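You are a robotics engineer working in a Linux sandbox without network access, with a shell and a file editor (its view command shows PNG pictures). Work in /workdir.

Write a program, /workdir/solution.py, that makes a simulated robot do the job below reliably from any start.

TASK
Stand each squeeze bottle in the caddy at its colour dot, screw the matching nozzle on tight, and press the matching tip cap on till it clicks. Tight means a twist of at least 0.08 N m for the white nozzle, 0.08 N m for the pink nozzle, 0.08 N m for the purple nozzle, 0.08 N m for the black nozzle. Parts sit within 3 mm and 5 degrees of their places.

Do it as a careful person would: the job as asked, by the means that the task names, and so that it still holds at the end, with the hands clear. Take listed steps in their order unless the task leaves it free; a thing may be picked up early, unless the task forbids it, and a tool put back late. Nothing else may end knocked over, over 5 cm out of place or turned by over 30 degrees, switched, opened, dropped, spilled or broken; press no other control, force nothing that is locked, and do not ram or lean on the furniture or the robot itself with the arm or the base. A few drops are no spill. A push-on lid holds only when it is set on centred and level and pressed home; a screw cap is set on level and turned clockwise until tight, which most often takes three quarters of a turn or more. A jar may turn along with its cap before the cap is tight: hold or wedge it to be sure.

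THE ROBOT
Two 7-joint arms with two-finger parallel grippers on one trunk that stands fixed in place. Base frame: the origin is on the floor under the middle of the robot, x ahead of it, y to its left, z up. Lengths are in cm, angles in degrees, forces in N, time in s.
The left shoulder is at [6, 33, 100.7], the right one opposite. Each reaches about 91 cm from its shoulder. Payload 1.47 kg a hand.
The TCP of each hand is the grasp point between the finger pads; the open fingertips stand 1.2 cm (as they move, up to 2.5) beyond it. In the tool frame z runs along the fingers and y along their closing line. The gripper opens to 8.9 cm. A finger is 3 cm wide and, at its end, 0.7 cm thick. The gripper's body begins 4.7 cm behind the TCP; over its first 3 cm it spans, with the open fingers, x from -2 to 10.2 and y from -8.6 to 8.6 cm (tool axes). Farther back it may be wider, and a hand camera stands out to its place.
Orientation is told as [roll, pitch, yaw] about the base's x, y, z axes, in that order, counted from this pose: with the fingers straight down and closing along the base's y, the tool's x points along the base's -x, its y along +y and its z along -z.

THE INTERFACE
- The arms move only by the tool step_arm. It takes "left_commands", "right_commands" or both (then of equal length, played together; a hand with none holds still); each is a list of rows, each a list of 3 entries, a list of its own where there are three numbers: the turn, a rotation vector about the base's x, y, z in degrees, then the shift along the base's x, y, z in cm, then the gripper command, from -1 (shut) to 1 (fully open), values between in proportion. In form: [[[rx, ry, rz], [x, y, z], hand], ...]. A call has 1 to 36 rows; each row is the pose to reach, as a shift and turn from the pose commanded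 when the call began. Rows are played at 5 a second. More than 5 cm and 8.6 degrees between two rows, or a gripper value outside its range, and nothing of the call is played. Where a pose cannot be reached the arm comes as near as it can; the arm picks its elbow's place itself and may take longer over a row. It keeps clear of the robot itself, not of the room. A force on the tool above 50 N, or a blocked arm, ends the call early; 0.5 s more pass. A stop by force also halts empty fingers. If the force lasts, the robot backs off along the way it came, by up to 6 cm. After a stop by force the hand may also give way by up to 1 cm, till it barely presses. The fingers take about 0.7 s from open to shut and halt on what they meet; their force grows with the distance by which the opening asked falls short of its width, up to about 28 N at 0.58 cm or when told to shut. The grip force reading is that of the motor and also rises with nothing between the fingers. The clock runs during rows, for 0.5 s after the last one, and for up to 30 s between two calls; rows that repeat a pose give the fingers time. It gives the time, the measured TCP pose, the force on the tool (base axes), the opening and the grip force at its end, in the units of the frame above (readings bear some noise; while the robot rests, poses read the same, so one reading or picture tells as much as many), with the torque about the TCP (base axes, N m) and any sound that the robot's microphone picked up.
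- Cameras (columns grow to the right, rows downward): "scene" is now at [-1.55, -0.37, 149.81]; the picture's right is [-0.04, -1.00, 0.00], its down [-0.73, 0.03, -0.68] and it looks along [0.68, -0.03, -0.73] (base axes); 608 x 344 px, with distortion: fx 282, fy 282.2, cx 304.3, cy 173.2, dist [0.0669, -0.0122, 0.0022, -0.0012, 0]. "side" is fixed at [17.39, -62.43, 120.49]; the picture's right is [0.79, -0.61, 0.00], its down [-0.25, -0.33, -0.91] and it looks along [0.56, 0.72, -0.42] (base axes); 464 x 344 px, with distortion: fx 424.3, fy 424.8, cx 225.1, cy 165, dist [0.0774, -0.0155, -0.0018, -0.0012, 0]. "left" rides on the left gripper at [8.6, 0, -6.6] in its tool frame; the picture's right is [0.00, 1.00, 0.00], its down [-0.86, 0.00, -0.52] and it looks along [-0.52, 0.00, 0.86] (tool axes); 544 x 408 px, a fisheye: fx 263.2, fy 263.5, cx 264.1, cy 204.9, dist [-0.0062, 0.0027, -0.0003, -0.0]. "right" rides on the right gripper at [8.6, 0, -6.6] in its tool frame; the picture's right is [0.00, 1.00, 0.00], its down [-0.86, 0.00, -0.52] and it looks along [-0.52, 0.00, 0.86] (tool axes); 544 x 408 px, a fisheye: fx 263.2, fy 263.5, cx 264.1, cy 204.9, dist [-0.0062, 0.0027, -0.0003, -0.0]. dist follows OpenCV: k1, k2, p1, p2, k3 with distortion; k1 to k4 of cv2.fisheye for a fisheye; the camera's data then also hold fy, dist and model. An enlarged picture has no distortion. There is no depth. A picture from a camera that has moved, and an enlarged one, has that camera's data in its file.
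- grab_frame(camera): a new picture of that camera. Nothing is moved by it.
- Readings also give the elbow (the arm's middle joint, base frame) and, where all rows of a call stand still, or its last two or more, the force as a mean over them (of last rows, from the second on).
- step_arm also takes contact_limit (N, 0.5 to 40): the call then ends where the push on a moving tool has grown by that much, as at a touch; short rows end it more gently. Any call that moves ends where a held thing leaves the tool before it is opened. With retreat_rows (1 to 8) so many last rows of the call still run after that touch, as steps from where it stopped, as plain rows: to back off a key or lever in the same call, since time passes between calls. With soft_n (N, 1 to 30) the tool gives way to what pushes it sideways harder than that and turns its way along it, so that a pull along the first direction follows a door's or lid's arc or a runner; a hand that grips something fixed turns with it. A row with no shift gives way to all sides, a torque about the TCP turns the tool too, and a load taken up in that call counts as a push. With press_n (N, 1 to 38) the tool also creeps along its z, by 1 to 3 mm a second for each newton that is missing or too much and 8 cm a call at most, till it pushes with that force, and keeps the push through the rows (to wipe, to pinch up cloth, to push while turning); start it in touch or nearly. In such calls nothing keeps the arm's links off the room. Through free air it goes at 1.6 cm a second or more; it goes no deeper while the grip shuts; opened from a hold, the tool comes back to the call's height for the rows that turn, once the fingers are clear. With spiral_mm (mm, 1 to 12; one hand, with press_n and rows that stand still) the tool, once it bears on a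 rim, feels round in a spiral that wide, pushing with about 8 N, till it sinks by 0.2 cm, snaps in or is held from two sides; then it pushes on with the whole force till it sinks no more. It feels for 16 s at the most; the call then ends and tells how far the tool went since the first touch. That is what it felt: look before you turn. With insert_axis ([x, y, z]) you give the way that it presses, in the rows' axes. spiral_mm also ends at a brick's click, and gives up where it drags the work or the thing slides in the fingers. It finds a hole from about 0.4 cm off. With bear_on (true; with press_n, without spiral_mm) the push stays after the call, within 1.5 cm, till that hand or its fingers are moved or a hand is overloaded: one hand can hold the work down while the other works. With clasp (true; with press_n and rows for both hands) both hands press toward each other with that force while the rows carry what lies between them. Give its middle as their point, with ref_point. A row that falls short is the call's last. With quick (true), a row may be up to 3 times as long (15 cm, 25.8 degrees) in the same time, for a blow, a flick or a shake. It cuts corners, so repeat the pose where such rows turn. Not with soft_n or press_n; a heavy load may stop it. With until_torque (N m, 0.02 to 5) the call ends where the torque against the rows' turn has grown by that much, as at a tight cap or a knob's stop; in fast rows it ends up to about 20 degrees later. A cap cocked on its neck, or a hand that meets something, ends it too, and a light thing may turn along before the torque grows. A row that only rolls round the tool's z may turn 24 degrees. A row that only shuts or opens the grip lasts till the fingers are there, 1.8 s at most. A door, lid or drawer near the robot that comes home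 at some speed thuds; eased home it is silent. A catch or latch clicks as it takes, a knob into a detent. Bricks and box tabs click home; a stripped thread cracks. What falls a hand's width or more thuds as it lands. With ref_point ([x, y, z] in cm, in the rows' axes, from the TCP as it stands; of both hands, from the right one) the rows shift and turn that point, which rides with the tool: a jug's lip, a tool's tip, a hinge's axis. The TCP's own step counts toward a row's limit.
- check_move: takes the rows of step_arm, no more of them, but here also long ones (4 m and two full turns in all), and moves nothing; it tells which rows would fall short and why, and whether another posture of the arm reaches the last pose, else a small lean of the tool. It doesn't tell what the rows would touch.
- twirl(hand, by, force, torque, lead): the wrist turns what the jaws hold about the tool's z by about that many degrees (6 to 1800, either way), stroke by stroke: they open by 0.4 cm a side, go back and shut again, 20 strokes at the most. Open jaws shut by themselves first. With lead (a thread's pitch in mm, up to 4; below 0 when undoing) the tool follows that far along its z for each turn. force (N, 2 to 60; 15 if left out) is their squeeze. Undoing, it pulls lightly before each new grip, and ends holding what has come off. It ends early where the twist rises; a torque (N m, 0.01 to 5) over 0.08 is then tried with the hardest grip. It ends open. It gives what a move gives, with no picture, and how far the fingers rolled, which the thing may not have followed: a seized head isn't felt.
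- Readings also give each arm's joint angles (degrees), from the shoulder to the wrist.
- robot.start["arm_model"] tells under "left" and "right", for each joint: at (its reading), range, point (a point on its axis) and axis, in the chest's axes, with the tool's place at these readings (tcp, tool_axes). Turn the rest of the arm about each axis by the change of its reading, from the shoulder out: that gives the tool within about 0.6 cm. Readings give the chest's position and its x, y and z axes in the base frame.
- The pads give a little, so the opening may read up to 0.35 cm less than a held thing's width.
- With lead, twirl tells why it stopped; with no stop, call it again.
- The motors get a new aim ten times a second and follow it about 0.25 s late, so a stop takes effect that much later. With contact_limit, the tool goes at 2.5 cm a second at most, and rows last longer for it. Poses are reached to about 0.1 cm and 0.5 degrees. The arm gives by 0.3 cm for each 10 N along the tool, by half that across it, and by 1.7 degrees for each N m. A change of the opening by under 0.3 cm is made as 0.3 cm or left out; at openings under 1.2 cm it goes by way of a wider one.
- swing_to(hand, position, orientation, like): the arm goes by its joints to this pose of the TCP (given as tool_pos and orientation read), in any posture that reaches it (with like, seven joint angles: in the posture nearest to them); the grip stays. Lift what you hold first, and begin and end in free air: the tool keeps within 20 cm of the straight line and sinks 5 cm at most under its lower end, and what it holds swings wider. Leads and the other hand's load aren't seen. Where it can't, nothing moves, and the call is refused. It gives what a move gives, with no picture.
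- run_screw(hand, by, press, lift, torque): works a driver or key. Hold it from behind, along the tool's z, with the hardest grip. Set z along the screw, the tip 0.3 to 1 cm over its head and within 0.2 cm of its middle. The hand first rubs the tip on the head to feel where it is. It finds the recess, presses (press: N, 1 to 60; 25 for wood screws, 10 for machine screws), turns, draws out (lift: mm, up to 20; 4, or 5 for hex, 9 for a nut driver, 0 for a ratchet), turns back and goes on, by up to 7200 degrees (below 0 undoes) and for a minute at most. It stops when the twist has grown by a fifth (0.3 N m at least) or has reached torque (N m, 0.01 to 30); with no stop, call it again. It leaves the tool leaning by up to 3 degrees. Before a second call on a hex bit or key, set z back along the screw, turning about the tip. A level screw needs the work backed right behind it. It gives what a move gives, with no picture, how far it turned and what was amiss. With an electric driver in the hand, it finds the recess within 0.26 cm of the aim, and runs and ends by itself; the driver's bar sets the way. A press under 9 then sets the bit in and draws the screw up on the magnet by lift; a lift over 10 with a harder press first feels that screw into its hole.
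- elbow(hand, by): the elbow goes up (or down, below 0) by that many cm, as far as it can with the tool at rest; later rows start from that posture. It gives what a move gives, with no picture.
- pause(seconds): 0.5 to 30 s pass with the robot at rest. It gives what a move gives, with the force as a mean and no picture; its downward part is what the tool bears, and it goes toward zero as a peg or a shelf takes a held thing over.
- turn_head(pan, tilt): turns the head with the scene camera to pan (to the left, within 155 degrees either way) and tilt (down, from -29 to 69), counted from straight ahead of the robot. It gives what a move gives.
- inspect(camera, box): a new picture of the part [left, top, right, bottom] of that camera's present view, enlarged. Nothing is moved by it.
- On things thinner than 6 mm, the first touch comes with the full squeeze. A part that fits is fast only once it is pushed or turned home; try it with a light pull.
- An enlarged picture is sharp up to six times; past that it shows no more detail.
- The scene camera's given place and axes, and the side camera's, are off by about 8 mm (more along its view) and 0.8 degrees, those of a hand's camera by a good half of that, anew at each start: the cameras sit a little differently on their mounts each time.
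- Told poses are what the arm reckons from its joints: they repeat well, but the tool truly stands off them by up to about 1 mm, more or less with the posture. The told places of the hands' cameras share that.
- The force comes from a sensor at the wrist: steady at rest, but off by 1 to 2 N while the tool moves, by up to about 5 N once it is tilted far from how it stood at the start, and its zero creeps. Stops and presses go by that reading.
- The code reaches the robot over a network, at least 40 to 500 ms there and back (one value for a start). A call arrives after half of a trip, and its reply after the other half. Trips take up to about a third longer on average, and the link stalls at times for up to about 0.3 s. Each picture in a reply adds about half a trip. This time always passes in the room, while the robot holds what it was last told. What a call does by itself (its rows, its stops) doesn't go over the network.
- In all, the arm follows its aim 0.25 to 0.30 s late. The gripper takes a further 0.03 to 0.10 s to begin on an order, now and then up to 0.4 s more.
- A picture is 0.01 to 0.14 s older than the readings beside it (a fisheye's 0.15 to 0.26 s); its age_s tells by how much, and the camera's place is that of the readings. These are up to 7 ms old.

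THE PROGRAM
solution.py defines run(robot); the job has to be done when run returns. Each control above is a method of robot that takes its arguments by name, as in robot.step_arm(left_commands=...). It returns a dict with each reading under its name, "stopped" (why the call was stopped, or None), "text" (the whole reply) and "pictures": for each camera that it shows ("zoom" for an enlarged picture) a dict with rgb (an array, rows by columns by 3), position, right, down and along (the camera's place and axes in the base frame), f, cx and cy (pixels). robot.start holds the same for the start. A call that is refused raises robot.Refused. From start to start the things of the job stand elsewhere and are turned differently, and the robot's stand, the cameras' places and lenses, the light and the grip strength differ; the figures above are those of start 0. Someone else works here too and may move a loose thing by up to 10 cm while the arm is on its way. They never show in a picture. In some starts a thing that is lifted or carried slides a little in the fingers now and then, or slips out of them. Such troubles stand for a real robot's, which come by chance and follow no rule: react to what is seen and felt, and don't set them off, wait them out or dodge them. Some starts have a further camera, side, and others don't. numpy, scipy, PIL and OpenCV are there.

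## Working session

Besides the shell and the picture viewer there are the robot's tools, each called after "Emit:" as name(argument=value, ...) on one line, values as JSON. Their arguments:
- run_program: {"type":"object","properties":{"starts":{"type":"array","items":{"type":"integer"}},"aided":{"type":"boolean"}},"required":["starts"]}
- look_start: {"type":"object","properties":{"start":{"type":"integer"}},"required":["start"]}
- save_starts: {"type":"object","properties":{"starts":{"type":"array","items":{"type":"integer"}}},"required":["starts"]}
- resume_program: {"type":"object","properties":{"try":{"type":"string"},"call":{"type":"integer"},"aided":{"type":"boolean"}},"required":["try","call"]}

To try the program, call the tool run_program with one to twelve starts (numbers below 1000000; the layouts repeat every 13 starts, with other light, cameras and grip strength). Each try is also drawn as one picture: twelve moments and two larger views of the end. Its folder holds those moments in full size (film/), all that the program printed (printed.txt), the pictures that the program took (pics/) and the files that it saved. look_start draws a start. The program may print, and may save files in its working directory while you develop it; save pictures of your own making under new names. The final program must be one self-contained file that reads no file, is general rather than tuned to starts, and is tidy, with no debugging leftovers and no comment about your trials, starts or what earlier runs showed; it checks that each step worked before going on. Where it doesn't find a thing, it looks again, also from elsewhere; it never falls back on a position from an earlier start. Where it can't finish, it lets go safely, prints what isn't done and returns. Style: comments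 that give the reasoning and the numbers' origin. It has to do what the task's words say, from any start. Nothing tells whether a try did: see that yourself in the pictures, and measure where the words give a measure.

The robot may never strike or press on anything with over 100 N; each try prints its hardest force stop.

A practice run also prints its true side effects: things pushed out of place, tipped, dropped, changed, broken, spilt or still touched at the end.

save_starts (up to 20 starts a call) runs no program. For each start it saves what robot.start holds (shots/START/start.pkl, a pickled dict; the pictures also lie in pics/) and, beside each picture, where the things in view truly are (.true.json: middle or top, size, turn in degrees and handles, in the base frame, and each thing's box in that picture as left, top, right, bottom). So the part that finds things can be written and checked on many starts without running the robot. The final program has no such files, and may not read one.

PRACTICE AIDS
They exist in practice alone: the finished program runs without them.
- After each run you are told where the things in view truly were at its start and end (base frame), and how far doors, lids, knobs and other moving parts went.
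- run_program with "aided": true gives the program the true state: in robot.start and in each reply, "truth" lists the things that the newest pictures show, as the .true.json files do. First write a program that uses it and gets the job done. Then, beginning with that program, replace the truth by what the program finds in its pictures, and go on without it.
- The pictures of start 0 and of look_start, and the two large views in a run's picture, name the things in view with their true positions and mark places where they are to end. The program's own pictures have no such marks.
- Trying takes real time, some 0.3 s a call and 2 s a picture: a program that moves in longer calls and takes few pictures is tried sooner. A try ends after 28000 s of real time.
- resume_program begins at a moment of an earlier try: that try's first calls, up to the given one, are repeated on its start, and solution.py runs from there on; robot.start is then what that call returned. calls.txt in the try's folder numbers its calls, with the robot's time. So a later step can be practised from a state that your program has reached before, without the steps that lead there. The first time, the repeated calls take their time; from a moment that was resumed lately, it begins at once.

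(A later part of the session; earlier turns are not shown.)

Emit:
run_program(starts=[153,154,155,156,157,158,159,160,161,162,163,164], aided=false)

```text
start 153: the program ran to its end; ended at 1318 s after 789 calls; force stops 0; side effects: none; picture: runs/026_start153/film.png
truly, at the start (base frame, cm): bottle caddy middle [76.8, 11.8, 75.6], turned -88.0 degrees; white squeeze bottle middle [55.0, -13.9, 77.8], turned 1.0 degrees; pink squeeze bottle middle [68.2, 26.0, 77.8], turned -50.0 degrees; purple squeeze bottle middle [70.2, -4.8, 77.8], turned 91.0 degrees; black squeeze bottle middle [55.9, 22.4, 77.8], turned -7.0 degrees; white nozzle middle [61.9, 5.4, 75.3], turned 67.0 degrees; white tip cap middle [57.0, 3.7, 74.7], turned 23.0 degrees; pink nozzle middle [62.7, -7.4, 75.3], turned -38.0 degrees; pink tip cap middle [53.4, 14.0, 74.7], turned 112.0 degrees; purple nozzle middle [62.7, 13.7, 75.3], turned 45.0 degrees; purple tip cap middle [65.5, -13.6, 74.7], turned -131.0 degrees; black nozzle middle [68.7, 13.8, 75.3], turned 179.0 degrees; black tip cap middle [50.9, 0.7, 74.7], turned 128.0 degrees; green dosing cup middle [54.2, -19.8, 76.0], turned -180.0 degrees; green dosing cup middle [54.2, -26.4, 76.0], turned -180.0 degrees; green dosing cup middle [54.2, -33.0, 76.0], turned -180.0 degrees
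truly, at the end (base frame, cm): bottle caddy middle [76.9, 11.8, 75.6], turned -88.0 degrees; white squeeze bottle middle [77.3, 20.8, 78.6], turned 90.0 degrees; pink squeeze bottle middle [77.5, 14.7, 78.6], turned -89.0 degrees; purple squeeze bottle middle [77.7, 8.7, 78.6], turned 91.0 degrees; black squeeze bottle middle [77.9, 2.8, 78.6], turned 0.0 degrees; white nozzle middle [77.3, 20.8, 83.0], turned -1.0 degrees; white tip cap middle [77.3, 20.8, 84.5], turned -148.0 degrees; pink nozzle middle [77.5, 14.7, 83.0], turned 0.0 degrees; pink tip cap middle [77.5, 14.7, 84.5], turned -162.0 degrees; purple nozzle middle [77.7, 8.7, 83.0], turned -13.0 degrees; purple tip cap middle [77.7, 8.7, 84.5], turned -180.0 degrees; black nozzle middle [77.9, 2.8, 83.0], turned -1.0 degrees; black tip cap middle [77.9, 2.8, 84.5], turned -178.0 degrees; label card middle [62.0, 53.0, 91.1], turned -90.0 degrees; green dosing cup middle [54.2, -46.2, 76.0], turned -180.0 degrees; green dosing cup middle [54.2, -39.6, 76.0], turned -180.0 degrees
truly, parts that move: top sink unit drawer slides from 0 (shut) to 475 (open) mm: 0 at the start, 0 to 0 on the way, 0 at the end
purple bottle: in place
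black bottle: in place
pink bottle: in place
white bottle: in place
purple nozzle: in place
purple nozzle: turned by 915 degrees, to a twist of 0.38 N m
white nozzle: in place
white nozzle: turned by 941 degrees, to a twist of 0.27 N m
pink nozzle: in place
pink nozzle: turned by 918 degrees, to a twist of 0.26 N m
black nozzle: moved to where it can be taken
black nozzle: in place
black nozzle: turned by 906 degrees, to a twist of 0.25 N m
pink tip cap: in place
white tip cap: in place
purple tip cap: in place
black tip cap: in place
white: done
pink: done
purple: done
black: done

start 154: the program ran to its end; ended at 1252 s after 737 calls; force stops 0; side effects: none; picture: runs/026_start154/film.png
truly, at the start (base frame, cm): bottle caddy middle [76.9, 4.3, 75.6], turned -99.0 degrees; white squeeze bottle middle [59.9, -5.1, 77.8], turned -175.0 degrees; pink squeeze bottle middle [75.1, 24.2, 77.8], turned 101.0 degrees; purple squeeze bottle middle [73.0, -14.1, 77.8], turned -156.0 degrees; black squeeze bottle middle [67.9, 26.5, 77.8], turned 160.0 degrees; white nozzle middle [65.5, 3.0, 75.3], turned -69.0 degrees; white tip cap middle [53.9, -0.2, 74.7], turned 105.0 degrees; pink nozzle middle [67.1, -9.1, 75.3], turned -87.0 degrees; pink tip cap middle [57.5, 18.2, 74.8], turned -177.0 degrees; purple nozzle middle [55.3, 10.6, 75.7], turned 150.0 degrees; purple tip cap middle [61.1, 5.5, 74.7], turned -119.0 degrees; black nozzle middle [61.9, 14.7, 75.3], turned 117.0 degrees; black tip cap middle [59.8, 1.0, 74.7], turned -138.0 degrees; green dosing cup middle [54.2, -19.8, 76.0], turned 180.0 degrees; green dosing cup middle [54.2, -26.4, 76.0], turned 180.0 degrees; green dosing cup middle [54.2, -33.0, 76.0], turned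 180.0 degrees
truly, at the end (base frame, cm): bottle caddy middle [76.9, 4.3, 75.6], turned -99.0 degrees; white squeeze bottle middle [79.1, 13.0, 78.6], turned 170.0 degrees; pink squeeze bottle middle [78.1, 7.1, 78.6], turned 79.0 degrees; purple squeeze bottle middle [77.2, 1.2, 78.6], turned 170.0 degrees; black squeeze bottle middle [76.2, -4.8, 78.6], turned 80.0 degrees; white nozzle middle [79.1, 13.0, 83.0], turned 21.0 degrees; white tip cap middle [79.1, 13.0, 84.5], turned -175.0 degrees; pink nozzle middle [78.1, 7.1, 83.0], turned -11.0 degrees; pink tip cap middle [78.1, 7.1, 84.5], turned 146.0 degrees; purple nozzle middle [77.2, 1.2, 83.0], turned -55.0 degrees; purple tip cap middle [77.2, 1.2, 84.5], turned 171.0 degrees; black nozzle middle [76.2, -4.8, 83.0], turned -24.0 degrees; black tip cap middle [76.2, -4.8, 84.5], turned 171.0 degrees; label card middle [62.0, 53.0, 91.1], turned -90.0 degrees; green dosing cup middle [54.2, -46.2, 76.0], turned 180.0 degrees; green dosing cup middle [54.2, -39.6, 76.0], turned 180.0 degrees
purple bottle: in place
white bottle: in place
pink bottle: in place
black bottle: in place
purple nozzle: in place
purple nozzle: turned by 921 degrees, to a twist of 0.22 N m
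white nozzle: in place
white nozzle: turned by 919 degrees, to a twist of 0.24 N m
pink nozzle: in place
pink nozzle: turned by 924 degrees, to a twist of 0.31 N m
black nozzle: in place
black nozzle: turned by 908 degrees, to a twist of 0.22 N m
pink tip cap: in place
white tip cap: in place
purple tip cap: in place
black tip cap: in place
white: done
pink: done
purple: done
black: done

start 155: the program ran to its end; ended at 1162 s after 726 calls; force stops 0; side effects: none; picture: runs/026_start155/film.png
truly, at the start (base frame, cm): bottle caddy middle [78.0, 5.9, 75.6], turned -96.0 degrees; white squeeze bottle middle [74.2, -10.7, 77.8], turned 171.0 degrees; pink squeeze bottle middle [65.2, 24.2, 77.8], turned 3.0 degrees; purple squeeze bottle middle [66.6, -17.1, 77.8], turned -112.0 degrees; black squeeze bottle middle [57.6, 11.3, 77.8], turned 79.0 degrees; white nozzle middle [65.6, -5.3, 75.3], turned -102.0 degrees; white tip cap middle [58.8, -7.4, 74.7], turned 52.0 degrees; pink nozzle middle [58.1, -2.0, 75.3], turned -73.0 degrees; pink tip cap middle [51.9, 10.4, 74.7], turned 53.0 degrees; purple nozzle middle [67.5, 12.4, 75.7], turned -144.0 degrees; purple tip cap middle [54.4, -10.2, 74.7], turned 63.0 degrees; black nozzle middle [64.0, 4.3, 75.3], turned 10.0 degrees; black tip cap middle [50.8, 6.8, 74.7], turned 57.0 degrees; green dosing cup middle [54.2, -24.8, 76.0], turned 180.0 degrees; green dosing cup middle [54.2, -31.4, 76.0], turned 180.0 degrees; green dosing cup middle [54.2, -38.0, 76.0], turned 180.0 degrees
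truly, at the end (base frame, cm): bottle caddy middle [78.0, 5.9, 75.6], turned -96.0 degrees; white squeeze bottle middle [79.6, 14.7, 78.6], turned 173.0 degrees; pink squeeze bottle middle [79.0, 8.8, 78.6], turned -98.0 degrees; purple squeeze bottle middle [78.4, 2.8, 78.6], turned -98.0 degrees; black squeeze bottle middle [77.8, -3.2, 78.6], turned 82.0 degrees; white nozzle middle [79.6, 14.7, 83.0], turned 8.0 degrees; white tip cap middle [79.6, 14.7, 84.5], turned -157.0 degrees; pink nozzle middle [79.0, 8.8, 83.0], turned 7.0 degrees; pink tip cap middle [79.0, 8.8, 84.5], turned -157.0 degrees; purple nozzle middle [78.4, 2.8, 83.0], turned 12.0 degrees; purple tip cap middle [78.4, 2.8, 84.5], turned -143.0 degrees; black nozzle middle [77.8, -3.2, 83.0], turned -18.0 degrees; black tip cap middle [77.8, -3.2, 84.5], turned 175.0 degrees; label card middle [62.0, 48.0, 91.1], turned -90.0 degrees; green dosing cup middle [54.2, -51.2, 76.0], turned 180.0 degrees; green dosing cup middle [54.2, -44.6, 76.0], turned 180.0 degrees
truly, parts that move: top sink unit drawer slides from 0 (shut) to 475 (open) mm: 0 at the start, 0 to 0 on the way, 0 at the end
purple bottle: in place
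black bottle: in place
white bottle: in place
pink bottle: in place
purple nozzle: in place
purple nozzle: turned by 907 degrees, to a twist of 0.31 N m
pink nozzle: in place
pink nozzle: turned by 904 degrees, to a twist of 0.33 N m
white nozzle: in place
white nozzle: turned by 904 degrees, to a twist of 0.36 N m
black nozzle: in place
black nozzle: turned by 906 degrees, to a twist of 0.24 N m
purple tip cap: in place
black tip cap: in place
white tip cap: in place
pink tip cap: in place
white: done
pink: done
purple: done
black: done

start 156: the program ran to its end; ended at 1312 s after 769 calls; force stops 0; side effects: none; picture: runs/026_start156/film.png
truly, at the start (base frame, cm): bottle caddy middle [80.0, 0.0, 75.6], turned -82.0 degrees; white squeeze bottle middle [70.5, -9.6, 77.8], turned -172.0 degrees; pink squeeze bottle middle [70.6, -1.9, 77.8], turned -103.0 degrees; purple squeeze bottle middle [61.8, -23.6, 77.8], turned -7.0 degrees; black squeeze bottle middle [53.5, 14.9, 77.8], turned 90.0 degrees; white nozzle middle [71.0, -15.1, 75.7], turned 179.0 degrees; white tip cap middle [59.2, -6.4, 74.7], turned 108.0 degrees; pink nozzle middle [60.1, -11.6, 75.3], turned -80.0 degrees; pink tip cap middle [62.4, 1.8, 74.7], turned 167.0 degrees; purple nozzle middle [71.2, 17.2, 75.3], turned 170.0 degrees; purple tip cap middle [49.0, -23.2, 74.7], turned -96.0 degrees; black nozzle middle [62.6, 10.5, 75.3], turned 48.0 degrees; black tip cap middle [50.4, -8.1, 74.7], turned -90.0 degrees; green dosing cup middle [54.2, -36.4, 76.0], turned -180.0 degrees; green dosing cup middle [54.2, -29.8, 76.0], turned -180.0 degrees; green dosing cup middle [54.2, -43.0, 76.0], turned -180.0 degrees
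truly, at the end (base frame, cm): bottle caddy middle [80.0, 0.0, 75.6], turned -82.0 degrees; white squeeze bottle middle [79.5, 9.0, 78.6], turned -173.0 degrees; pink squeeze bottle middle [80.4, 3.1, 78.6], turned -84.0 degrees; purple squeeze bottle middle [81.2, -2.9, 78.6], turned 7.0 degrees; black squeeze bottle middle [82.0, -8.8, 78.6], turned 97.0 degrees; white nozzle middle [79.5, 9.0, 83.0], turned 21.0 degrees; white tip cap middle [79.5, 9.0, 84.5], turned -173.0 degrees; pink nozzle middle [80.4, 3.1, 83.0], turned 23.0 degrees; pink tip cap middle [80.4, 3.1, 84.5], turned -172.0 degrees; purple nozzle middle [81.2, -2.9, 83.0], turned 8.0 degrees; purple tip cap middle [81.2, -2.9, 84.5], turned -171.0 degrees; black nozzle middle [82.0, -8.8, 83.0], turned 2.0 degrees; black tip cap middle [82.0, -8.8, 84.5], turned 175.0 degrees; label card middle [62.0, 43.0, 91.1], turned -90.0 degrees; green dosing cup middle [54.2, -49.6, 76.0], turned -180.0 degrees; green dosing cup middle [54.2, -43.0, 76.0], turned -180.0 degrees
truly, parts that move: top sink unit drawer slides from 0 (shut) to 475 (open) mm: 0 at the start, 0 to 0 on the way, 0 at the end
pink bottle: in place
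white bottle: in place
purple bottle: in place
black bottle: in place
white nozzle: in place
white nozzle: turned by 914 degrees, to a twist of 0.24 N m
black nozzle: in place
black nozzle: turned by 914 degrees, to a twist of 0.21 N m
pink nozzle: in place
pink nozzle: turned by 912 degrees, to a twist of 0.31 N m
purple nozzle: in place
purple nozzle: turned by 910 degrees, to a twist of 0.26 N m
white tip cap: in place
black tip cap: in place
purple tip cap: in place
pink tip cap: in place
white: done
pink: done
purple: done
black: done

start 157: the program ran to its end; ended at 1193 s after 766 calls; force stops 0; side effects: none; picture: runs/026_start157/film.png
truly, at the start (base frame, cm): bottle caddy middle [79.2, 10.0, 75.6], turned -87.0 degrees; white squeeze bottle middle [56.7, -8.4, 77.8], turned 100.0 degrees; pink squeeze bottle middle [68.8, 25.6, 77.8], turned 0.0 degrees; purple squeeze bottle middle [67.5, -7.9, 77.8], turned 105.0 degrees; black squeeze bottle middle [53.9, 25.8, 77.8], turned 36.0 degrees; white nozzle middle [69.8, 2.7, 75.3], turned -133.0 degrees; white tip cap middle [59.1, 28.5, 74.7], turned 97.0 degrees; pink nozzle middle [59.5, 2.1, 75.3], turned -177.0 degrees; pink tip cap middle [59.7, 7.8, 74.7], turned -106.0 degrees; purple nozzle middle [66.4, 18.1, 75.3], turned 153.0 degrees; purple tip cap middle [54.8, -2.1, 74.7], turned 36.0 degrees; black nozzle middle [70.6, 10.2, 75.3], turned -60.0 degrees; black tip cap middle [57.3, 12.2, 74.7], turned -98.0 degrees; green dosing cup middle [54.2, -14.8, 76.0], turned 180.0 degrees; green dosing cup middle [54.2, -21.4, 76.0], turned 180.0 degrees; green dosing cup middle [54.2, -28.0, 76.0], turned 180.0 degrees
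truly, at the end (base frame, cm): bottle caddy middle [79.2, 10.0, 75.6], turned -87.0 degrees; white squeeze bottle middle [79.5, 19.1, 78.6], turned 90.0 degrees; pink squeeze bottle middle [79.8, 13.0, 78.6], turned 2.0 degrees; purple squeeze bottle middle [80.1, 7.0, 78.6], turned 91.0 degrees; black squeeze bottle middle [80.4, 1.1, 78.6], turned 1.0 degrees; white nozzle middle [79.5, 19.1, 83.0], turned 24.0 degrees; white tip cap middle [79.5, 19.1, 84.5], turned -124.0 degrees; pink nozzle middle [79.8, 13.0, 83.0], turned 16.0 degrees; pink tip cap middle [79.8, 13.0, 84.5], turned -178.0 degrees; purple nozzle middle [80.1, 7.0, 83.0], turned 16.0 degrees; purple tip cap middle [80.1, 7.0, 84.5], turned -161.0 degrees; black nozzle middle [80.4, 1.1, 83.0], turned 1.0 degrees; black tip cap middle [80.4, 1.1, 84.5], turned -176.0 degrees; label card middle [62.0, 58.0, 91.1], turned -90.0 degrees; green dosing cup middle [54.2, -41.2, 76.0], turned 180.0 degrees; green dosing cup middle [54.2, -34.6, 76.0], turned 180.0 degrees
truly, parts that move: top sink unit drawer slides from 0 (shut) to 475 (open) mm: 0 at the start, 0 to 0 on the way, 0 at the end
black bottle: in place
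white bottle: in place
purple bottle: in place
pink bottle: in place
black nozzle: in place
black nozzle: turned by 910 degrees, to a twist of 0.40 N m
purple nozzle: in place
purple nozzle: turned by 908 degrees, to a twist of 0.35 N m
pink nozzle: in place
pink nozzle: turned by 907 degrees, to a twist of 0.22 N m
white nozzle: in place
white nozzle: turned by 908 degrees, to a twist of 0.25 N m
purple tip cap: in place
black tip cap: in place
pink tip cap: in place
trouble: there is no way to take the white tip cap
white tip cap: drawn into the open
white tip cap: in place
white: done
pink: done
purple: done
black: done

start 158: the program ran to its end; ended at 1622 s after 918 calls; force stops 0; side effects: none; picture: runs/026_start158/film.png
truly, at the start (base frame, cm): bottle caddy middle [78.8, 9.7, 75.6], turned -86.0 degrees; white squeeze bottle middle [55.6, -3.1, 77.8], turned -63.0 degrees; pink squeeze bottle middle [77.2, 32.7, 77.8], turned -156.0 degrees; purple squeeze bottle middle [67.5, -0.4, 77.8], turned 13.0 degrees; black squeeze bottle middle [70.7, 34.3, 77.8], turned -16.0 degrees; white nozzle middle [70.7, 16.3, 75.3], turned 86.0 degrees; white tip cap middle [63.0, 15.2, 74.7], turned -4.0 degrees; pink nozzle middle [63.1, 5.1, 75.3], turned -90.0 degrees; pink tip cap middle [56.0, 20.8, 74.7], turned -3.0 degrees; purple nozzle middle [65.9, 26.1, 75.3], turned -170.0 degrees; purple tip cap middle [51.9, 12.0, 74.7], turned 56.0 degrees; black nozzle middle [70.0, 8.3, 75.3], turned 16.0 degrees; black tip cap middle [52.9, 6.7, 74.7], turned -161.0 degrees; green dosing cup middle [54.2, -14.8, 76.0], turned 180.0 degrees; green dosing cup middle [54.2, -21.4, 76.0], turned 180.0 degrees; green dosing cup middle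 [54.2, -28.0, 76.0], turned 180.0 degrees
truly, at the end (base frame, cm): bottle caddy middle [78.9, 9.7, 75.6], turned -86.0 degrees; white squeeze bottle middle [79.0, 18.7, 78.6], turned -86.0 degrees; pink squeeze bottle middle [79.4, 12.7, 78.6], turned -178.0 degrees; purple squeeze bottle middle [79.8, 6.8, 78.6], turned 2.0 degrees; black squeeze bottle middle [80.2, 0.8, 78.6], turned -87.0 degrees; white nozzle middle [79.0, 18.7, 83.0], turned 11.0 degrees; white tip cap middle [79.0, 18.7, 84.5], turned 154.0 degrees; pink nozzle middle [79.4, 12.7, 83.0], turned 18.0 degrees; pink tip cap middle [79.4, 12.7, 84.5], turned -133.0 degrees; purple nozzle middle [79.8, 6.8, 83.0], turned 2.0 degrees; purple tip cap middle [79.8, 6.8, 84.5], turned 172.0 degrees; black nozzle middle [80.2, 0.8, 83.0], turned -12.0 degrees; black tip cap middle [80.2, 0.8, 84.5], turned -176.0 degrees; label card middle [62.0, 58.0, 91.1], turned -90.0 degrees; green dosing cup middle [54.2, -41.2, 76.0], turned 180.0 degrees; green dosing cup middle [54.2, -34.6, 76.0], turned 180.0 degrees
truly, parts that move: top sink unit drawer slides from 0 (shut) to 475 (open) mm: 0 at the start, 0 to 0 on the way, 0 at the end
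purple bottle: in place
black bottle: in place
white bottle: in place
pink bottle: in place
pink nozzle: in place
pink nozzle: turned by 909 degrees, to a twist of 0.22 N m
purple nozzle: in place
purple nozzle: turned by 910 degrees, to a twist of 0.20 N m
white nozzle: in place
white nozzle: turned by 898 degrees, to a twist of 0.19 N m
black nozzle: in place
black nozzle: turned by 909 degrees, to a twist of 0.26 N m
purple tip cap: in place
trouble: the white tip cap does not go into its place
white tip cap: in place
black tip cap: in place
pink tip cap: in place
white: done
pink: done
purple: done
black: done

start 159: the program ran to its end; ended at 1332 s after 752 calls; force stops 0; side effects: none; picture: runs/026_start159/film.png
truly, at the start (base frame, cm): bottle caddy middle [80.6, 17.7, 75.6], turned -86.0 degrees; white squeeze bottle middle [61.8, 8.8, 77.8], turned -176.0 degrees; pink squeeze bottle middle [73.7, 37.6, 77.8], turned -4.0 degrees; purple squeeze bottle middle [68.4, -1.9, 77.8], turned 67.0 degrees; black squeeze bottle middle [71.1, 24.0, 77.8], turned -92.0 degrees; white nozzle middle [71.3, 18.2, 75.7], turned 174.0 degrees; white tip cap middle [60.0, 23.7, 74.7], turned 22.0 degrees; pink nozzle middle [64.7, 16.6, 75.3], turned 68.0 degrees; pink tip cap middle [57.2, 37.2, 74.7], turned -140.0 degrees; purple nozzle middle [60.3, 30.0, 75.3], turned 1.0 degrees; purple tip cap middle [65.7, 4.2, 74.7], turned -86.0 degrees; black nozzle middle [55.4, 22.2, 75.3], turned 88.0 degrees; black tip cap middle [58.3, 3.4, 74.8], turned 173.0 degrees; green dosing cup middle [54.2, -9.8, 76.0], turned -180.0 degrees; green dosing cup middle [54.2, -16.4, 76.0], turned -180.0 degrees; green dosing cup middle [54.2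, -23.0, 76.0], turned -180.0 degrees
truly, at the end (base frame, cm): bottle caddy middle [80.6, 17.7, 75.6], turned -86.0 degrees; white squeeze bottle middle [80.7, 26.7, 78.6], turned -178.0 degrees; pink squeeze bottle middle [81.1, 20.7, 78.6], turned -88.0 degrees; purple squeeze bottle middle [81.5, 14.7, 78.6], turned 92.0 degrees; black squeeze bottle middle [81.9, 8.7, 78.6], turned -87.0 degrees; white nozzle middle [80.7, 26.7, 83.0], turned -18.0 degrees; white tip cap middle [80.7, 26.7, 84.5], turned -147.0 degrees; pink nozzle middle [81.1, 20.7, 83.0], turned 16.0 degrees; pink tip cap middle [81.1, 20.7, 84.5], turned -162.0 degrees; purple nozzle middle [81.5, 14.7, 83.0], turned -13.0 degrees; purple tip cap middle [81.5, 14.7, 84.5], turned -161.0 degrees; black nozzle middle [81.9, 8.7, 83.0], turned -14.0 degrees; black tip cap middle [81.9, 8.7, 84.5], turned 176.0 degrees; label card middle [62.0, 63.0, 91.1], turned -90.0 degrees; green dosing cup middle [54.2, -36.2, 76.0], turned -180.0 degrees; green dosing cup middle [54.2, -29.6, 76.0], turned -180.0 degrees
truly, parts that move: top sink unit drawer slides from 0 (shut) to 475 (open) mm: 0 at the start, 0 to 0 on the way, 0 at the end
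purple bottle: in place
white bottle: in place
black bottle: in place
pink bottle: in place
white nozzle: in place
white nozzle: turned by 906 degrees, to a twist of 0.36 N m
trouble: the pink nozzle is not where it was
pink nozzle: in place
pink nozzle: turned by 908 degrees, to a twist of 0.38 N m
purple nozzle: in place
purple nozzle: turned by 915 degrees, to a twist of 0.20 N m
black nozzle: in place
black nozzle: turned by 910 degrees, to a twist of 0.23 N m
black tip cap: in place
white tip cap: in place
purple tip cap: in place
pink tip cap: in place
white: done
pink: done
purple: done
black: done

start 160: the program ran to its end; ended at 1215 s after 753 calls; force stops 0; side effects: none; picture: runs/026_start160/film.png
truly, at the start (base frame, cm): bottle caddy middle [81.8, 4.3, 75.6], turned -91.0 degrees; white squeeze bottle middle [58.5, -18.1, 77.8], turned 128.0 degrees; pink squeeze bottle middle [70.8, 12.9, 77.8], turned -99.0 degrees; purple squeeze bottle middle [71.4, -16.5, 77.8], turned -40.0 degrees; black squeeze bottle middle [71.6, 21.5, 77.8], turned -7.0 degrees; white nozzle middle [73.9, -5.7, 75.3], turned 175.0 degrees; white tip cap middle [70.1, -1.6, 74.8], turned -159.0 degrees; pink nozzle middle [64.3, -7.0, 75.3], turned 4.0 degrees; pink tip cap middle [60.1, 9.7, 74.7], turned -23.0 degrees; purple nozzle middle [65.8, 17.2, 75.3], turned -94.0 degrees; purple tip cap middle [66.0, -0.3, 74.7], turned -18.0 degrees; black nozzle middle [71.4, 3.6, 75.3], turned -115.0 degrees; black tip cap middle [60.5, -11.5, 74.7], turned -66.0 degrees; green dosing cup middle [59.2, -24.8, 76.0], turned 180.0 degrees; green dosing cup middle [59.2, -31.4, 76.0], turned 180.0 degrees; green dosing cup middle [59.2,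 -38.0, 76.0], turned 180.0 degrees
truly, at the end (base frame, cm): bottle caddy middle [81.8, 4.3, 75.6], turned -91.0 degrees; white squeeze bottle middle [82.8, 13.3, 78.6], turned 178.0 degrees; pink squeeze bottle middle [82.6, 7.3, 78.6], turned -93.0 degrees; purple squeeze bottle middle [82.5, 1.3, 78.6], turned -3.0 degrees; black squeeze bottle middle [82.3, -4.7, 78.6], turned -93.0 degrees; white nozzle middle [82.8, 13.3, 83.0], turned -3.0 degrees; white tip cap middle [82.8, 13.3, 84.5], turned -160.0 degrees; pink nozzle middle [82.6, 7.3, 83.0], turned -2.0 degrees; pink tip cap middle [82.6, 7.3, 84.5], turned -167.0 degrees; purple nozzle middle [82.5, 1.3, 83.0], turned 13.0 degrees; purple tip cap middle [82.5, 1.3, 84.5], turned -165.0 degrees; black nozzle middle [82.3, -4.7, 83.0], turned 6.0 degrees; black tip cap middle [82.3, -4.7, 84.5], turned 164.0 degrees; label card middle [67.0, 48.0, 91.1], turned -90.0 degrees; green dosing cup middle [59.2, -51.2, 76.0], turned 180.0 degrees; green dosing cup middle [59.2, -44.6, 76.0], turned 180.0 degrees
truly, parts that move: top sink unit drawer slides from 0 (shut) to 475 (open) mm: 0 at the start, 0 to 0 on the way, 0 at the end
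purple bottle: in place
pink bottle: in place
white bottle: in place
black bottle: in place
pink nozzle: in place
pink nozzle: turned by 905 degrees, to a twist of 0.28 N m
purple nozzle: in place
purple nozzle: turned by 906 degrees, to a twist of 0.31 N m
black nozzle: in place
black nozzle: turned by 904 degrees, to a twist of 0.26 N m
white nozzle: in place
white nozzle: turned by 906 degrees, to a twist of 0.30 N m
white tip cap: in place
purple tip cap: in place
pink tip cap: in place
black tip cap: in place
white: done
pink: done
purple: done
black: done

start 161: the program ran to its end; ended at 1218 s after 737 calls; force stops 0; side effects: none; picture: runs/026_start161/film.png
truly, at the start (base frame, cm): bottle caddy middle [76.7, 5.0, 75.6], turned -86.0 degrees; white squeeze bottle middle [67.6, -4.3, 77.8], turned -92.0 degrees; pink squeeze bottle middle [76.5, 26.2, 77.8], turned 168.0 degrees; purple squeeze bottle middle [64.4, -14.1, 77.8], turned 17.0 degrees; black squeeze bottle middle [58.9, 25.4, 77.8], turned 154.0 degrees; white nozzle middle [59.8, 9.3, 75.7], turned 171.0 degrees; white tip cap middle [54.7, 5.9, 74.7], turned -25.0 degrees; pink nozzle middle [59.4, 3.4, 75.7], turned 170.0 degrees; pink tip cap middle [64.5, 22.8, 74.7], turned -149.0 degrees; purple nozzle middle [60.4, 15.8, 75.3], turned 83.0 degrees; purple tip cap middle [57.1, -3.7, 74.7], turned -52.0 degrees; black nozzle middle [67.9, 12.4, 75.3], turned 110.0 degrees; black tip cap middle [53.5, 2.1, 74.7], turned -1.0 degrees; green dosing cup middle [54.2, -19.8, 76.0], turned 180.0 degrees; green dosing cup middle [54.2, -26.4, 76.0], turned 180.0 degrees; green dosing cup middle [54.2, -33.0, 76.0], turned 180.0 degrees
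truly, at the end (base frame, cm): bottle caddy middle [76.7, 5.1, 75.6], turned -86.0 degrees; white squeeze bottle middle [76.8, 14.1, 78.6], turned -88.0 degrees; pink squeeze bottle middle [77.2, 8.1, 78.6], turned 93.0 degrees; purple squeeze bottle middle [77.7, 2.1, 78.6], turned 93.0 degrees; black squeeze bottle middle [78.1, -3.9, 78.6], turned 93.0 degrees; white nozzle middle [76.8, 14.1, 83.0], turned -21.0 degrees; white tip cap middle [76.8, 14.1, 84.5], turned -177.0 degrees; pink nozzle middle [77.2, 8.1, 83.0], turned -8.0 degrees; pink tip cap middle [77.2, 8.1, 84.5], turned -159.0 degrees; purple nozzle middle [77.7, 2.1, 83.0], turned -12.0 degrees; purple tip cap middle [77.7, 2.1, 84.5], turned -161.0 degrees; black nozzle middle [78.1, -3.9, 83.0], turned 3.0 degrees; black tip cap middle [78.1, -3.9, 84.5], turned -174.0 degrees; label card middle [62.0, 53.0, 91.1], turned -90.0 degrees; green dosing cup middle [54.2, -46.2, 76.0], turned 180.0 degrees; green dosing cup middle [54.2, -39.6, 76.0], turned 180.0 degrees
truly, parts that move: top sink unit drawer slides from 0 (shut) to 475 (open) mm: 0 at the start, 0 to 0 on the way, 0 at the end
white bottle: in place
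purple bottle: in place
black bottle: in place
pink bottle: in place
pink nozzle: in place
pink nozzle: turned by 909 degrees, to a twist of 0.35 N m
white nozzle: in place
white nozzle: turned by 910 degrees, to a twist of 0.33 N m
black nozzle: in place
black nozzle: turned by 909 degrees, to a twist of 0.25 N m
purple nozzle: in place
purple nozzle: turned by 910 degrees, to a twist of 0.36 N m
purple tip cap: in place
black tip cap: in place
pink tip cap: in place
trouble: the white tip cap points another way than it seemed
white tip cap: in place
white: done
pink: done
purple: done
black: done

start 162: the program ran to its end; ended at 1221 s after 730 calls; force stops 0; side effects: none; picture: runs/026_start162/film.png
truly, at the start (base frame, cm): bottle caddy middle [77.3, -3.1, 75.6], turned -91.0 degrees; white squeeze bottle middle [66.7, -16.2, 77.8], turned -86.0 degrees; pink squeeze bottle middle [74.3, 14.9, 77.8], turned 104.0 degrees; purple squeeze bottle middle [76.3, -24.2, 77.8], turned -115.0 degrees; black squeeze bottle middle [62.6, 15.1, 77.8], turned 136.0 degrees; white nozzle middle [66.7, -8.7, 75.3], turned 156.0 degrees; white tip cap middle [57.4, -8.0, 74.7], turned -92.0 degrees; pink nozzle middle [62.0, -22.6, 75.3], turned -98.0 degrees; pink tip cap middle [60.2, 2.9, 74.7], turned -98.0 degrees; purple nozzle middle [61.5, 8.0, 75.3], turned -31.0 degrees; purple tip cap middle [51.2, -17.1, 74.7], turned -146.0 degrees; black nozzle middle [69.4, 2.5, 75.3], turned 50.0 degrees; black tip cap middle [54.0, 0.0, 74.7], turned -156.0 degrees; green dosing cup middle [54.2, -29.8, 76.0], turned 180.0 degrees; green dosing cup middle [54.2, -36.4, 76.0], turned 180.0 degrees; label card middle [62.0, 43.0, 91.1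], turned -90.0 degrees
truly, at the end (base frame, cm): bottle caddy middle [77.4, -3.1, 75.6], turned -91.0 degrees; white squeeze bottle middle [78.3, 5.9, 78.6], turned -93.0 degrees; pink squeeze bottle middle [78.2, -0.1, 78.6], turned 87.0 degrees; purple squeeze bottle middle [78.1, -6.1, 78.6], turned -93.0 degrees; black squeeze bottle middle [78.0, -12.1, 78.6], turned 87.0 degrees; white nozzle middle [78.3, 5.9, 83.0], turned -11.0 degrees; white tip cap middle [78.3, 5.9, 84.5], turned 178.0 degrees; pink nozzle middle [78.2, -0.1, 83.0], turned 12.0 degrees; pink tip cap middle [78.2, -0.1, 84.5], turned 164.0 degrees; purple nozzle middle [78.1, -6.1, 83.0], turned 13.0 degrees; purple tip cap middle [78.1, -6.1, 84.5], turned 148.0 degrees; black nozzle middle [78.0, -12.1, 83.0], turned -4.0 degrees; black tip cap middle [78.0, -12.1, 84.5], turned 163.0 degrees; label card middle [62.0, 43.0, 91.1], turned -90.0 degrees; green dosing cup middle [54.2, -49.6, 76.0], turned 180.0 degrees; green dosing cup middle [54.2, -43.0, 76.0], turned 180.0 degrees
truly, parts that move: top sink unit drawer slides from 0 (shut) to 475 (open) mm: 0 at the start, 0 to 0 on the way, 0 at the end
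purple bottle: in place
pink bottle: in place
white bottle: in place
black bottle: in place
black nozzle: in place
black nozzle: turned by 909 degrees, to a twist of 0.21 N m
pink nozzle: in place
pink nozzle: turned by 908 degrees, to a twist of 0.24 N m
purple nozzle: in place
purple nozzle: turned by 908 degrees, to a twist of 0.31 N m
white nozzle: in place
white nozzle: turned by 911 degrees, to a twist of 0.36 N m
white tip cap: in place
pink tip cap: in place
purple tip cap: in place
black tip cap: in place
white: done
pink: done
purple: done
black: done

start 163: the program ran to its end; ended at 1511 s after 782 calls; force stops 0; side effects: none; picture: runs/026_start163/film.png
truly, at the start (base frame, cm): bottle caddy middle [79.5, -3.2, 75.6], turned -97.0 degrees; white squeeze bottle middle [65.4, -15.5, 77.8], turned -82.0 degrees; pink squeeze bottle middle [67.3, 4.2, 77.8], turned 70.0 degrees; purple squeeze bottle middle [65.8, -23.5, 77.8], turned 158.0 degrees; black squeeze bottle middle [58.7, 16.9, 77.8], turned 153.0 degrees; white nozzle middle [69.5, -2.4, 75.3], turned -80.0 degrees; white tip cap middle [52.3, 2.6, 74.8], turned -171.0 degrees; pink nozzle middle [57.3, -17.7, 75.3], turned 98.0 degrees; pink tip cap middle [54.5, -2.1, 74.7], turned -163.0 degrees; purple nozzle middle [64.7, 11.2, 75.3], turned -96.0 degrees; purple tip cap middle [58.4, -1.1, 74.7], turned 136.0 degrees; black nozzle middle [61.6, -6.5, 75.3], turned 40.0 degrees; black tip cap middle [53.0, 6.6, 74.7], turned -98.0 degrees; green dosing cup middle [54.2, -29.8, 76.0], turned 180.0 degrees; green dosing cup middle [54.2, -36.4, 76.0], turned 180.0 degrees; label card middle [62.0, 43.0, 91.1], turned -90.0 degrees
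truly, at the end (base frame, cm): bottle caddy middle [79.5, -3.1, 75.6], turned -97.0 degrees; white squeeze bottle middle [81.4, 5.7, 78.6], turned -99.0 degrees; pink squeeze bottle middle [80.6, -0.3, 78.6], turned 82.0 degrees; purple squeeze bottle middle [79.9, -6.2, 78.6], turned 170.0 degrees; black squeeze bottle middle [79.1, -12.2, 78.6], turned 81.0 degrees; white nozzle middle [81.4, 5.7, 83.0], turned 7.0 degrees; white tip cap middle [81.4, 5.7, 84.5], turned -163.0 degrees; pink nozzle middle [80.6, -0.3, 83.0], turned -7.0 degrees; pink tip cap middle [80.6, -0.3, 84.5], turned -162.0 degrees; purple nozzle middle [79.9, -6.2, 83.0], turned -9.0 degrees; purple tip cap middle [79.9, -6.2, 84.5], turned 158.0 degrees; black nozzle middle [79.1, -12.2, 83.0], turned -8.0 degrees; black tip cap middle [79.1, -12.2, 84.5], turned 171.0 degrees; label card middle [62.0, 43.0, 91.1], turned -90.0 degrees; green dosing cup middle [54.2, -49.6, 76.0], turned 180.0 degrees; green dosing cup middle [54.2, -43.0, 76.0], turned 180.0 degrees
truly, parts that move: top sink unit drawer slides from 0 (shut) to 475 (open) mm: 0 at the start, 0 to 0 on the way, 0 at the end
pink bottle: in place
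purple bottle: in place
black bottle: in place
white bottle: in place
white nozzle: in place
white nozzle: turned by 916 degrees, to a twist of 0.24 N m
purple nozzle: in place
purple nozzle: turned by 908 degrees, to a twist of 0.24 N m
black nozzle: in place
black nozzle: turned by 918 degrees, to a twist of 0.38 N m
pink nozzle: in place
trouble: the right arm finds no clear way
pink nozzle: turned by 910 degrees, to a twist of 0.25 N m
white tip cap: in place
black tip cap: in place
purple tip cap: in place
pink tip cap: in place
white: done
pink: done
purple: done
black: done

start 164: the program ran to its end; ended at 1325 s after 744 calls; force stops 0; side effects: none; picture: runs/026_start164/film.png
truly, at the start (base frame, cm): bottle caddy middle [82.7, 4.0, 75.6], turned -81.0 degrees; white squeeze bottle middle [66.4, 0.3, 77.8], turned -6.0 degrees; pink squeeze bottle middle [76.9, 28.1, 77.8], turned 81.0 degrees; purple squeeze bottle middle [72.0, -14.6, 77.8], turned -129.0 degrees; black squeeze bottle middle [70.4, 26.6, 77.8], turned -29.0 degrees; white nozzle middle [71.7, 5.9, 75.3], turned 35.0 degrees; white tip cap middle [60.9, 13.3, 74.7], turned 133.0 degrees; pink nozzle middle [72.9, -5.8, 75.3], turned 82.0 degrees; pink tip cap middle [58.5, 7.1, 74.7], turned 0.0 degrees; purple nozzle middle [67.4, 17.7, 75.3], turned -23.0 degrees; purple tip cap middle [60.2, -8.2, 74.7], turned 68.0 degrees; black nozzle middle [66.4, 12.0, 75.3], turned -161.0 degrees; black tip cap middle [63.8, 5.1, 74.7], turned -10.0 degrees; green dosing cup middle [59.2, -19.8, 76.0], turned 180.0 degrees; green dosing cup middle [59.2, -26.4, 76.0], turned 180.0 degrees; green dosing cup middle [59.2, -33.0, 76.0], turned 180.0 degrees
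truly, at the end (base frame, cm): bottle caddy middle [82.7, 4.0, 75.6], turned -81.0 degrees; white squeeze bottle middle [82.0, 13.0, 78.6], turned 8.0 degrees; pink squeeze bottle middle [83.0, 7.1, 78.6], turned 8.0 degrees; purple squeeze bottle middle [83.9, 1.2, 78.6], turned -83.0 degrees; black squeeze bottle middle [84.8, -4.8, 78.6], turned -82.0 degrees; white nozzle middle [82.0, 13.0, 83.0], turned 8.0 degrees; white tip cap middle [82.0, 13.0, 84.5], turned -157.0 degrees; pink nozzle middle [83.0, 7.1, 83.0], turned 8.0 degrees; pink tip cap middle [83.0, 7.1, 84.5], turned -171.0 degrees; purple nozzle middle [83.9, 1.2, 83.0], turned 9.0 degrees; purple tip cap middle [83.9, 1.2, 84.5], turned -172.0 degrees; black nozzle middle [84.8, -4.8, 83.0], turned -7.0 degrees; black tip cap middle [84.8, -4.8, 84.5], turned 175.0 degrees; label card middle [67.0, 53.0, 91.1], turned -90.0 degrees; green dosing cup middle [59.2, -46.2, 76.0], turned 180.0 degrees; green dosing cup middle [59.2, -39.6, 76.0], turned 180.0 degrees
truly, parts that move: top sink unit drawer slides from 0 (shut) to 475 (open) mm: 0 at the start, 0 to 0 on the way, 0 at the end
purple bottle: in place
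white bottle: in place
pink bottle: in place
black bottle: in place
pink nozzle: in place
pink nozzle: turned by 916 degrees, to a twist of 0.26 N m
purple nozzle: in place
purple nozzle: turned by 912 degrees, to a twist of 0.27 N m
white nozzle: in place
white nozzle: turned by 909 degrees, to a twist of 0.18 N m
black nozzle: in place
black nozzle: turned by 911 degrees, to a twist of 0.31 N m
black tip cap: in place
pink tip cap: in place
purple tip cap: in place
white tip cap: in place
white: done
pink: done
purple: done
black: done
```

View /workdir/runs/026_start158/film.png

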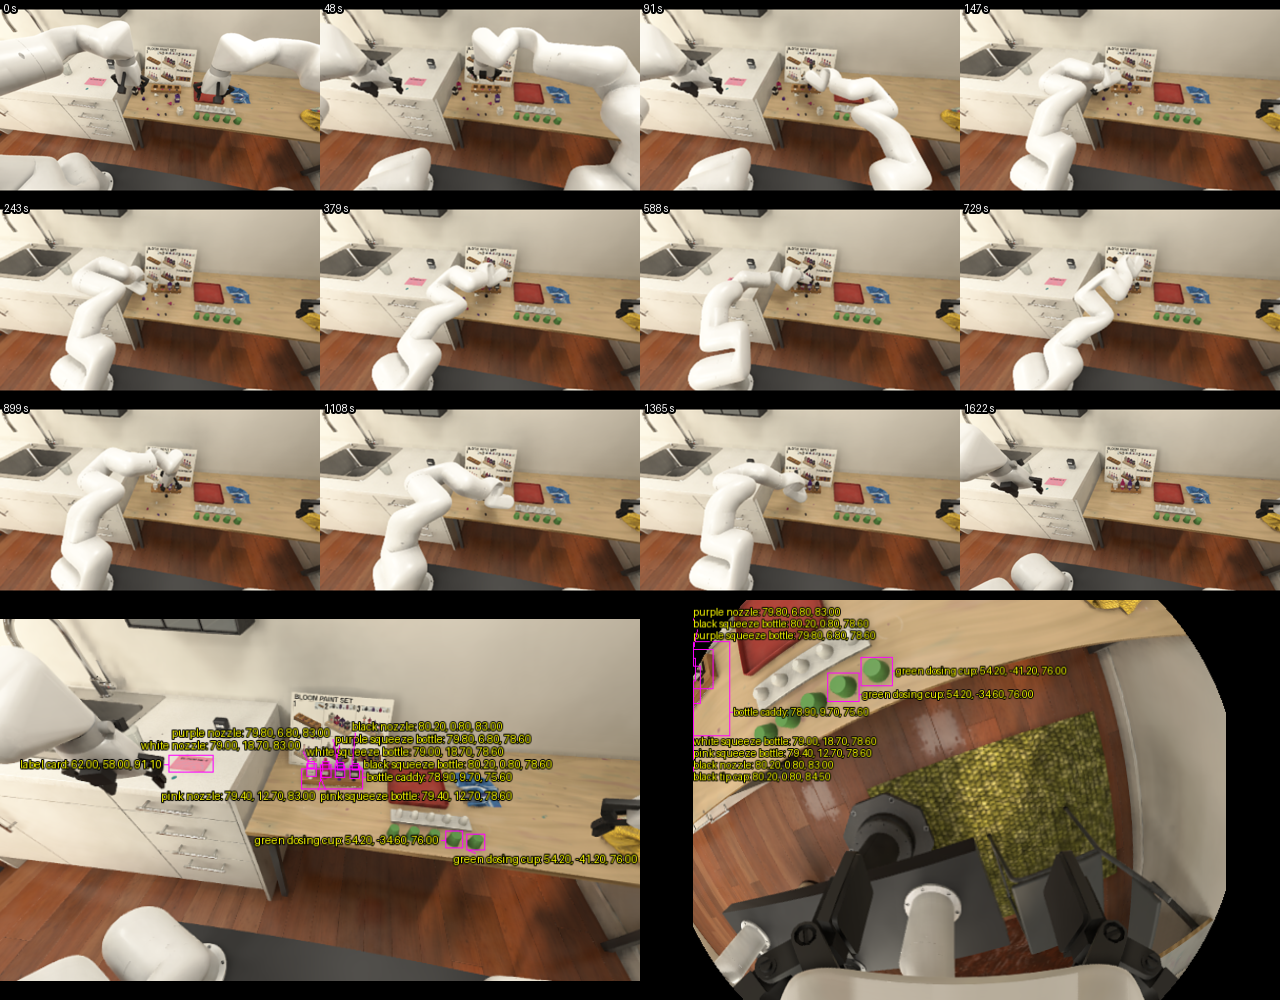

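```bash
cd /workdir; ls runs/026_start158 runs/026_start158/film; ls runs/026_start158/pics | wc -l; sed -n '700,830p' runs/026_start158/calls.txt | cut -c1-190; grep -il "thud" runs/026_start*/*.txt
```

```text
runs/026_start158:
calls.txt
film
film.png
pics
printed.txt
solution.py

runs/026_start158/film:
00_0s.png
01_48s.png
02_91s.png
03_147s.png
04_243s.png
05_379s.png
06_588s.png
07_729s.png
08_899s.png
09_1108s.png
10_1365s.png
11_1622s.png
350
700 1265.0 s inspect
701 1267.1 s step_arm
702 1269.4 s step_arm
703 1270.8 s step_arm
704 1272.2 s step_arm
705 1274.7 s step_arm
706 1276.0 s step_arm
707 1277.4 s step_arm
708 1280.1 s step_arm
709 1281.5 s step_arm
710 1282.8 s step_arm
711 1285.4 s step_arm
712 1286.8 s step_arm
713 1288.1 s step_arm
714 1290.5 s step_arm
715 1291.9 s step_arm
716 1293.3 s step_arm
717 1295.8 s step_arm
718 1297.2 s step_arm
719 1298.6 s step_arm
720 1300.9 s step_arm
721 1302.3 s step_arm
722 1303.7 s step_arm
723 1306.0 s step_arm
724 1307.4 s step_arm
725 1308.8 s step_arm
726 1311.2 s step_arm
727 1312.6 s step_arm
728 1314.0 s step_arm
729 1316.3 s step_arm
730 1317.7 s step_arm
731 1319.1 s step_arm
732 1321.9 s step_arm
733 1323.6 s swing_to
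734 1325.0 s step_arm
735 1325.2 s inspect
736 1325.6 s inspect
737 1328.5 s step_arm
738 1328.7 s inspect
739 1329.1 s inspect
740 1331.0 s step_arm
741 1333.9 s step_arm
742 1336.1 s step_arm
743 1337.5 s step_arm
744 1340.4 s step_arm
745 1342.6 s step_arm
746 1344.0 s step_arm
747 1347.0 s step_arm
748 1348.4 s step_arm
749 1349.8 s step_arm
750 1352.6 s step_arm
751 1354.0 s step_arm
752 1355.4 s step_arm
753 1358.2 s step_arm
754 1359.6 s step_arm
755 1361.0 s step_arm
756 1363.7 s step_arm
757 1365.1 s step_arm
758 1366.5 s step_arm
759 1369.4 s step_arm
760 1370.8 s step_arm
761 1372.2 s step_arm
762 1374.9 s step_arm
763 1376.3 s step_arm
764 1377.7 s step_arm
765 1380.7 s step_arm
766 1382.9 s step_arm
767 1384.3 s step_arm
768 1387.2 s step_arm
769 1388.6 s step_arm
770 1391.0 s step_arm
771 1393.6 s step_arm
772 1395.5 s swing_to
773 1397.2 s swing_to
774 1399.0 s swing_to
775 1400.2 s swing_to
776 1401.6 s step_arm
777 1403.6 s step_arm
778 1407.2 s step_arm
779 1408.4 s step_arm
780 1410.6 s step_arm
781 1412.3 s swing_to
782 1413.7 s step_arm
783 1415.3 s step_arm
784 1415.5 s inspect
785 1415.9 s inspect
786 1417.9 s step_arm
787 1418.2 s inspect
788 1418.7 s inspect
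789 1419.2 s inspect
790 1419.6 s inspect
791 1421.6 s step_arm
792 1422.0 s inspect
793 1423.0 s inspect
794 1424.2 s inspect
795 1425.0 s inspect
796 1425.7 s inspect
797 1426.4 s inspect
798 1427.5 s inspect
799 1433.2 s step_arm
800 1435.2 s swing_to
801 1436.8 s swing_to
802 1438.2 s step_arm
803 1438.6 s inspect
804 1441.8 s step_arm
805 1446.2 s step_arm
806 1447.6 s step_arm
807 1449.2 s step_arm
808 1452.5 s swing_to
809 1453.6 s swing_to
810 1455.8 s step_arm
811 1456.0 s inspect
812 1456.6 s inspect
813 1459.2 s step_arm
814 1459.5 s inspect
815 1460.0 s inspect
816 1462.0 s step_arm
817 1465.9 s step_arm
818 1467.3 s step_arm
819 1468.7 s step_arm
820 1470.1 s step_arm
821 1471.7 s step_arm
822 1473.5 s step_arm
823 1475.9 s step_arm
824 1476.1 s inspect
825 1478.5 s swing_to
826 1480.2 s swing_to
827 1481.6 s step_arm
828 1483.2 s step_arm
829 1483.4 s inspect
830 1483.8 s inspect
```

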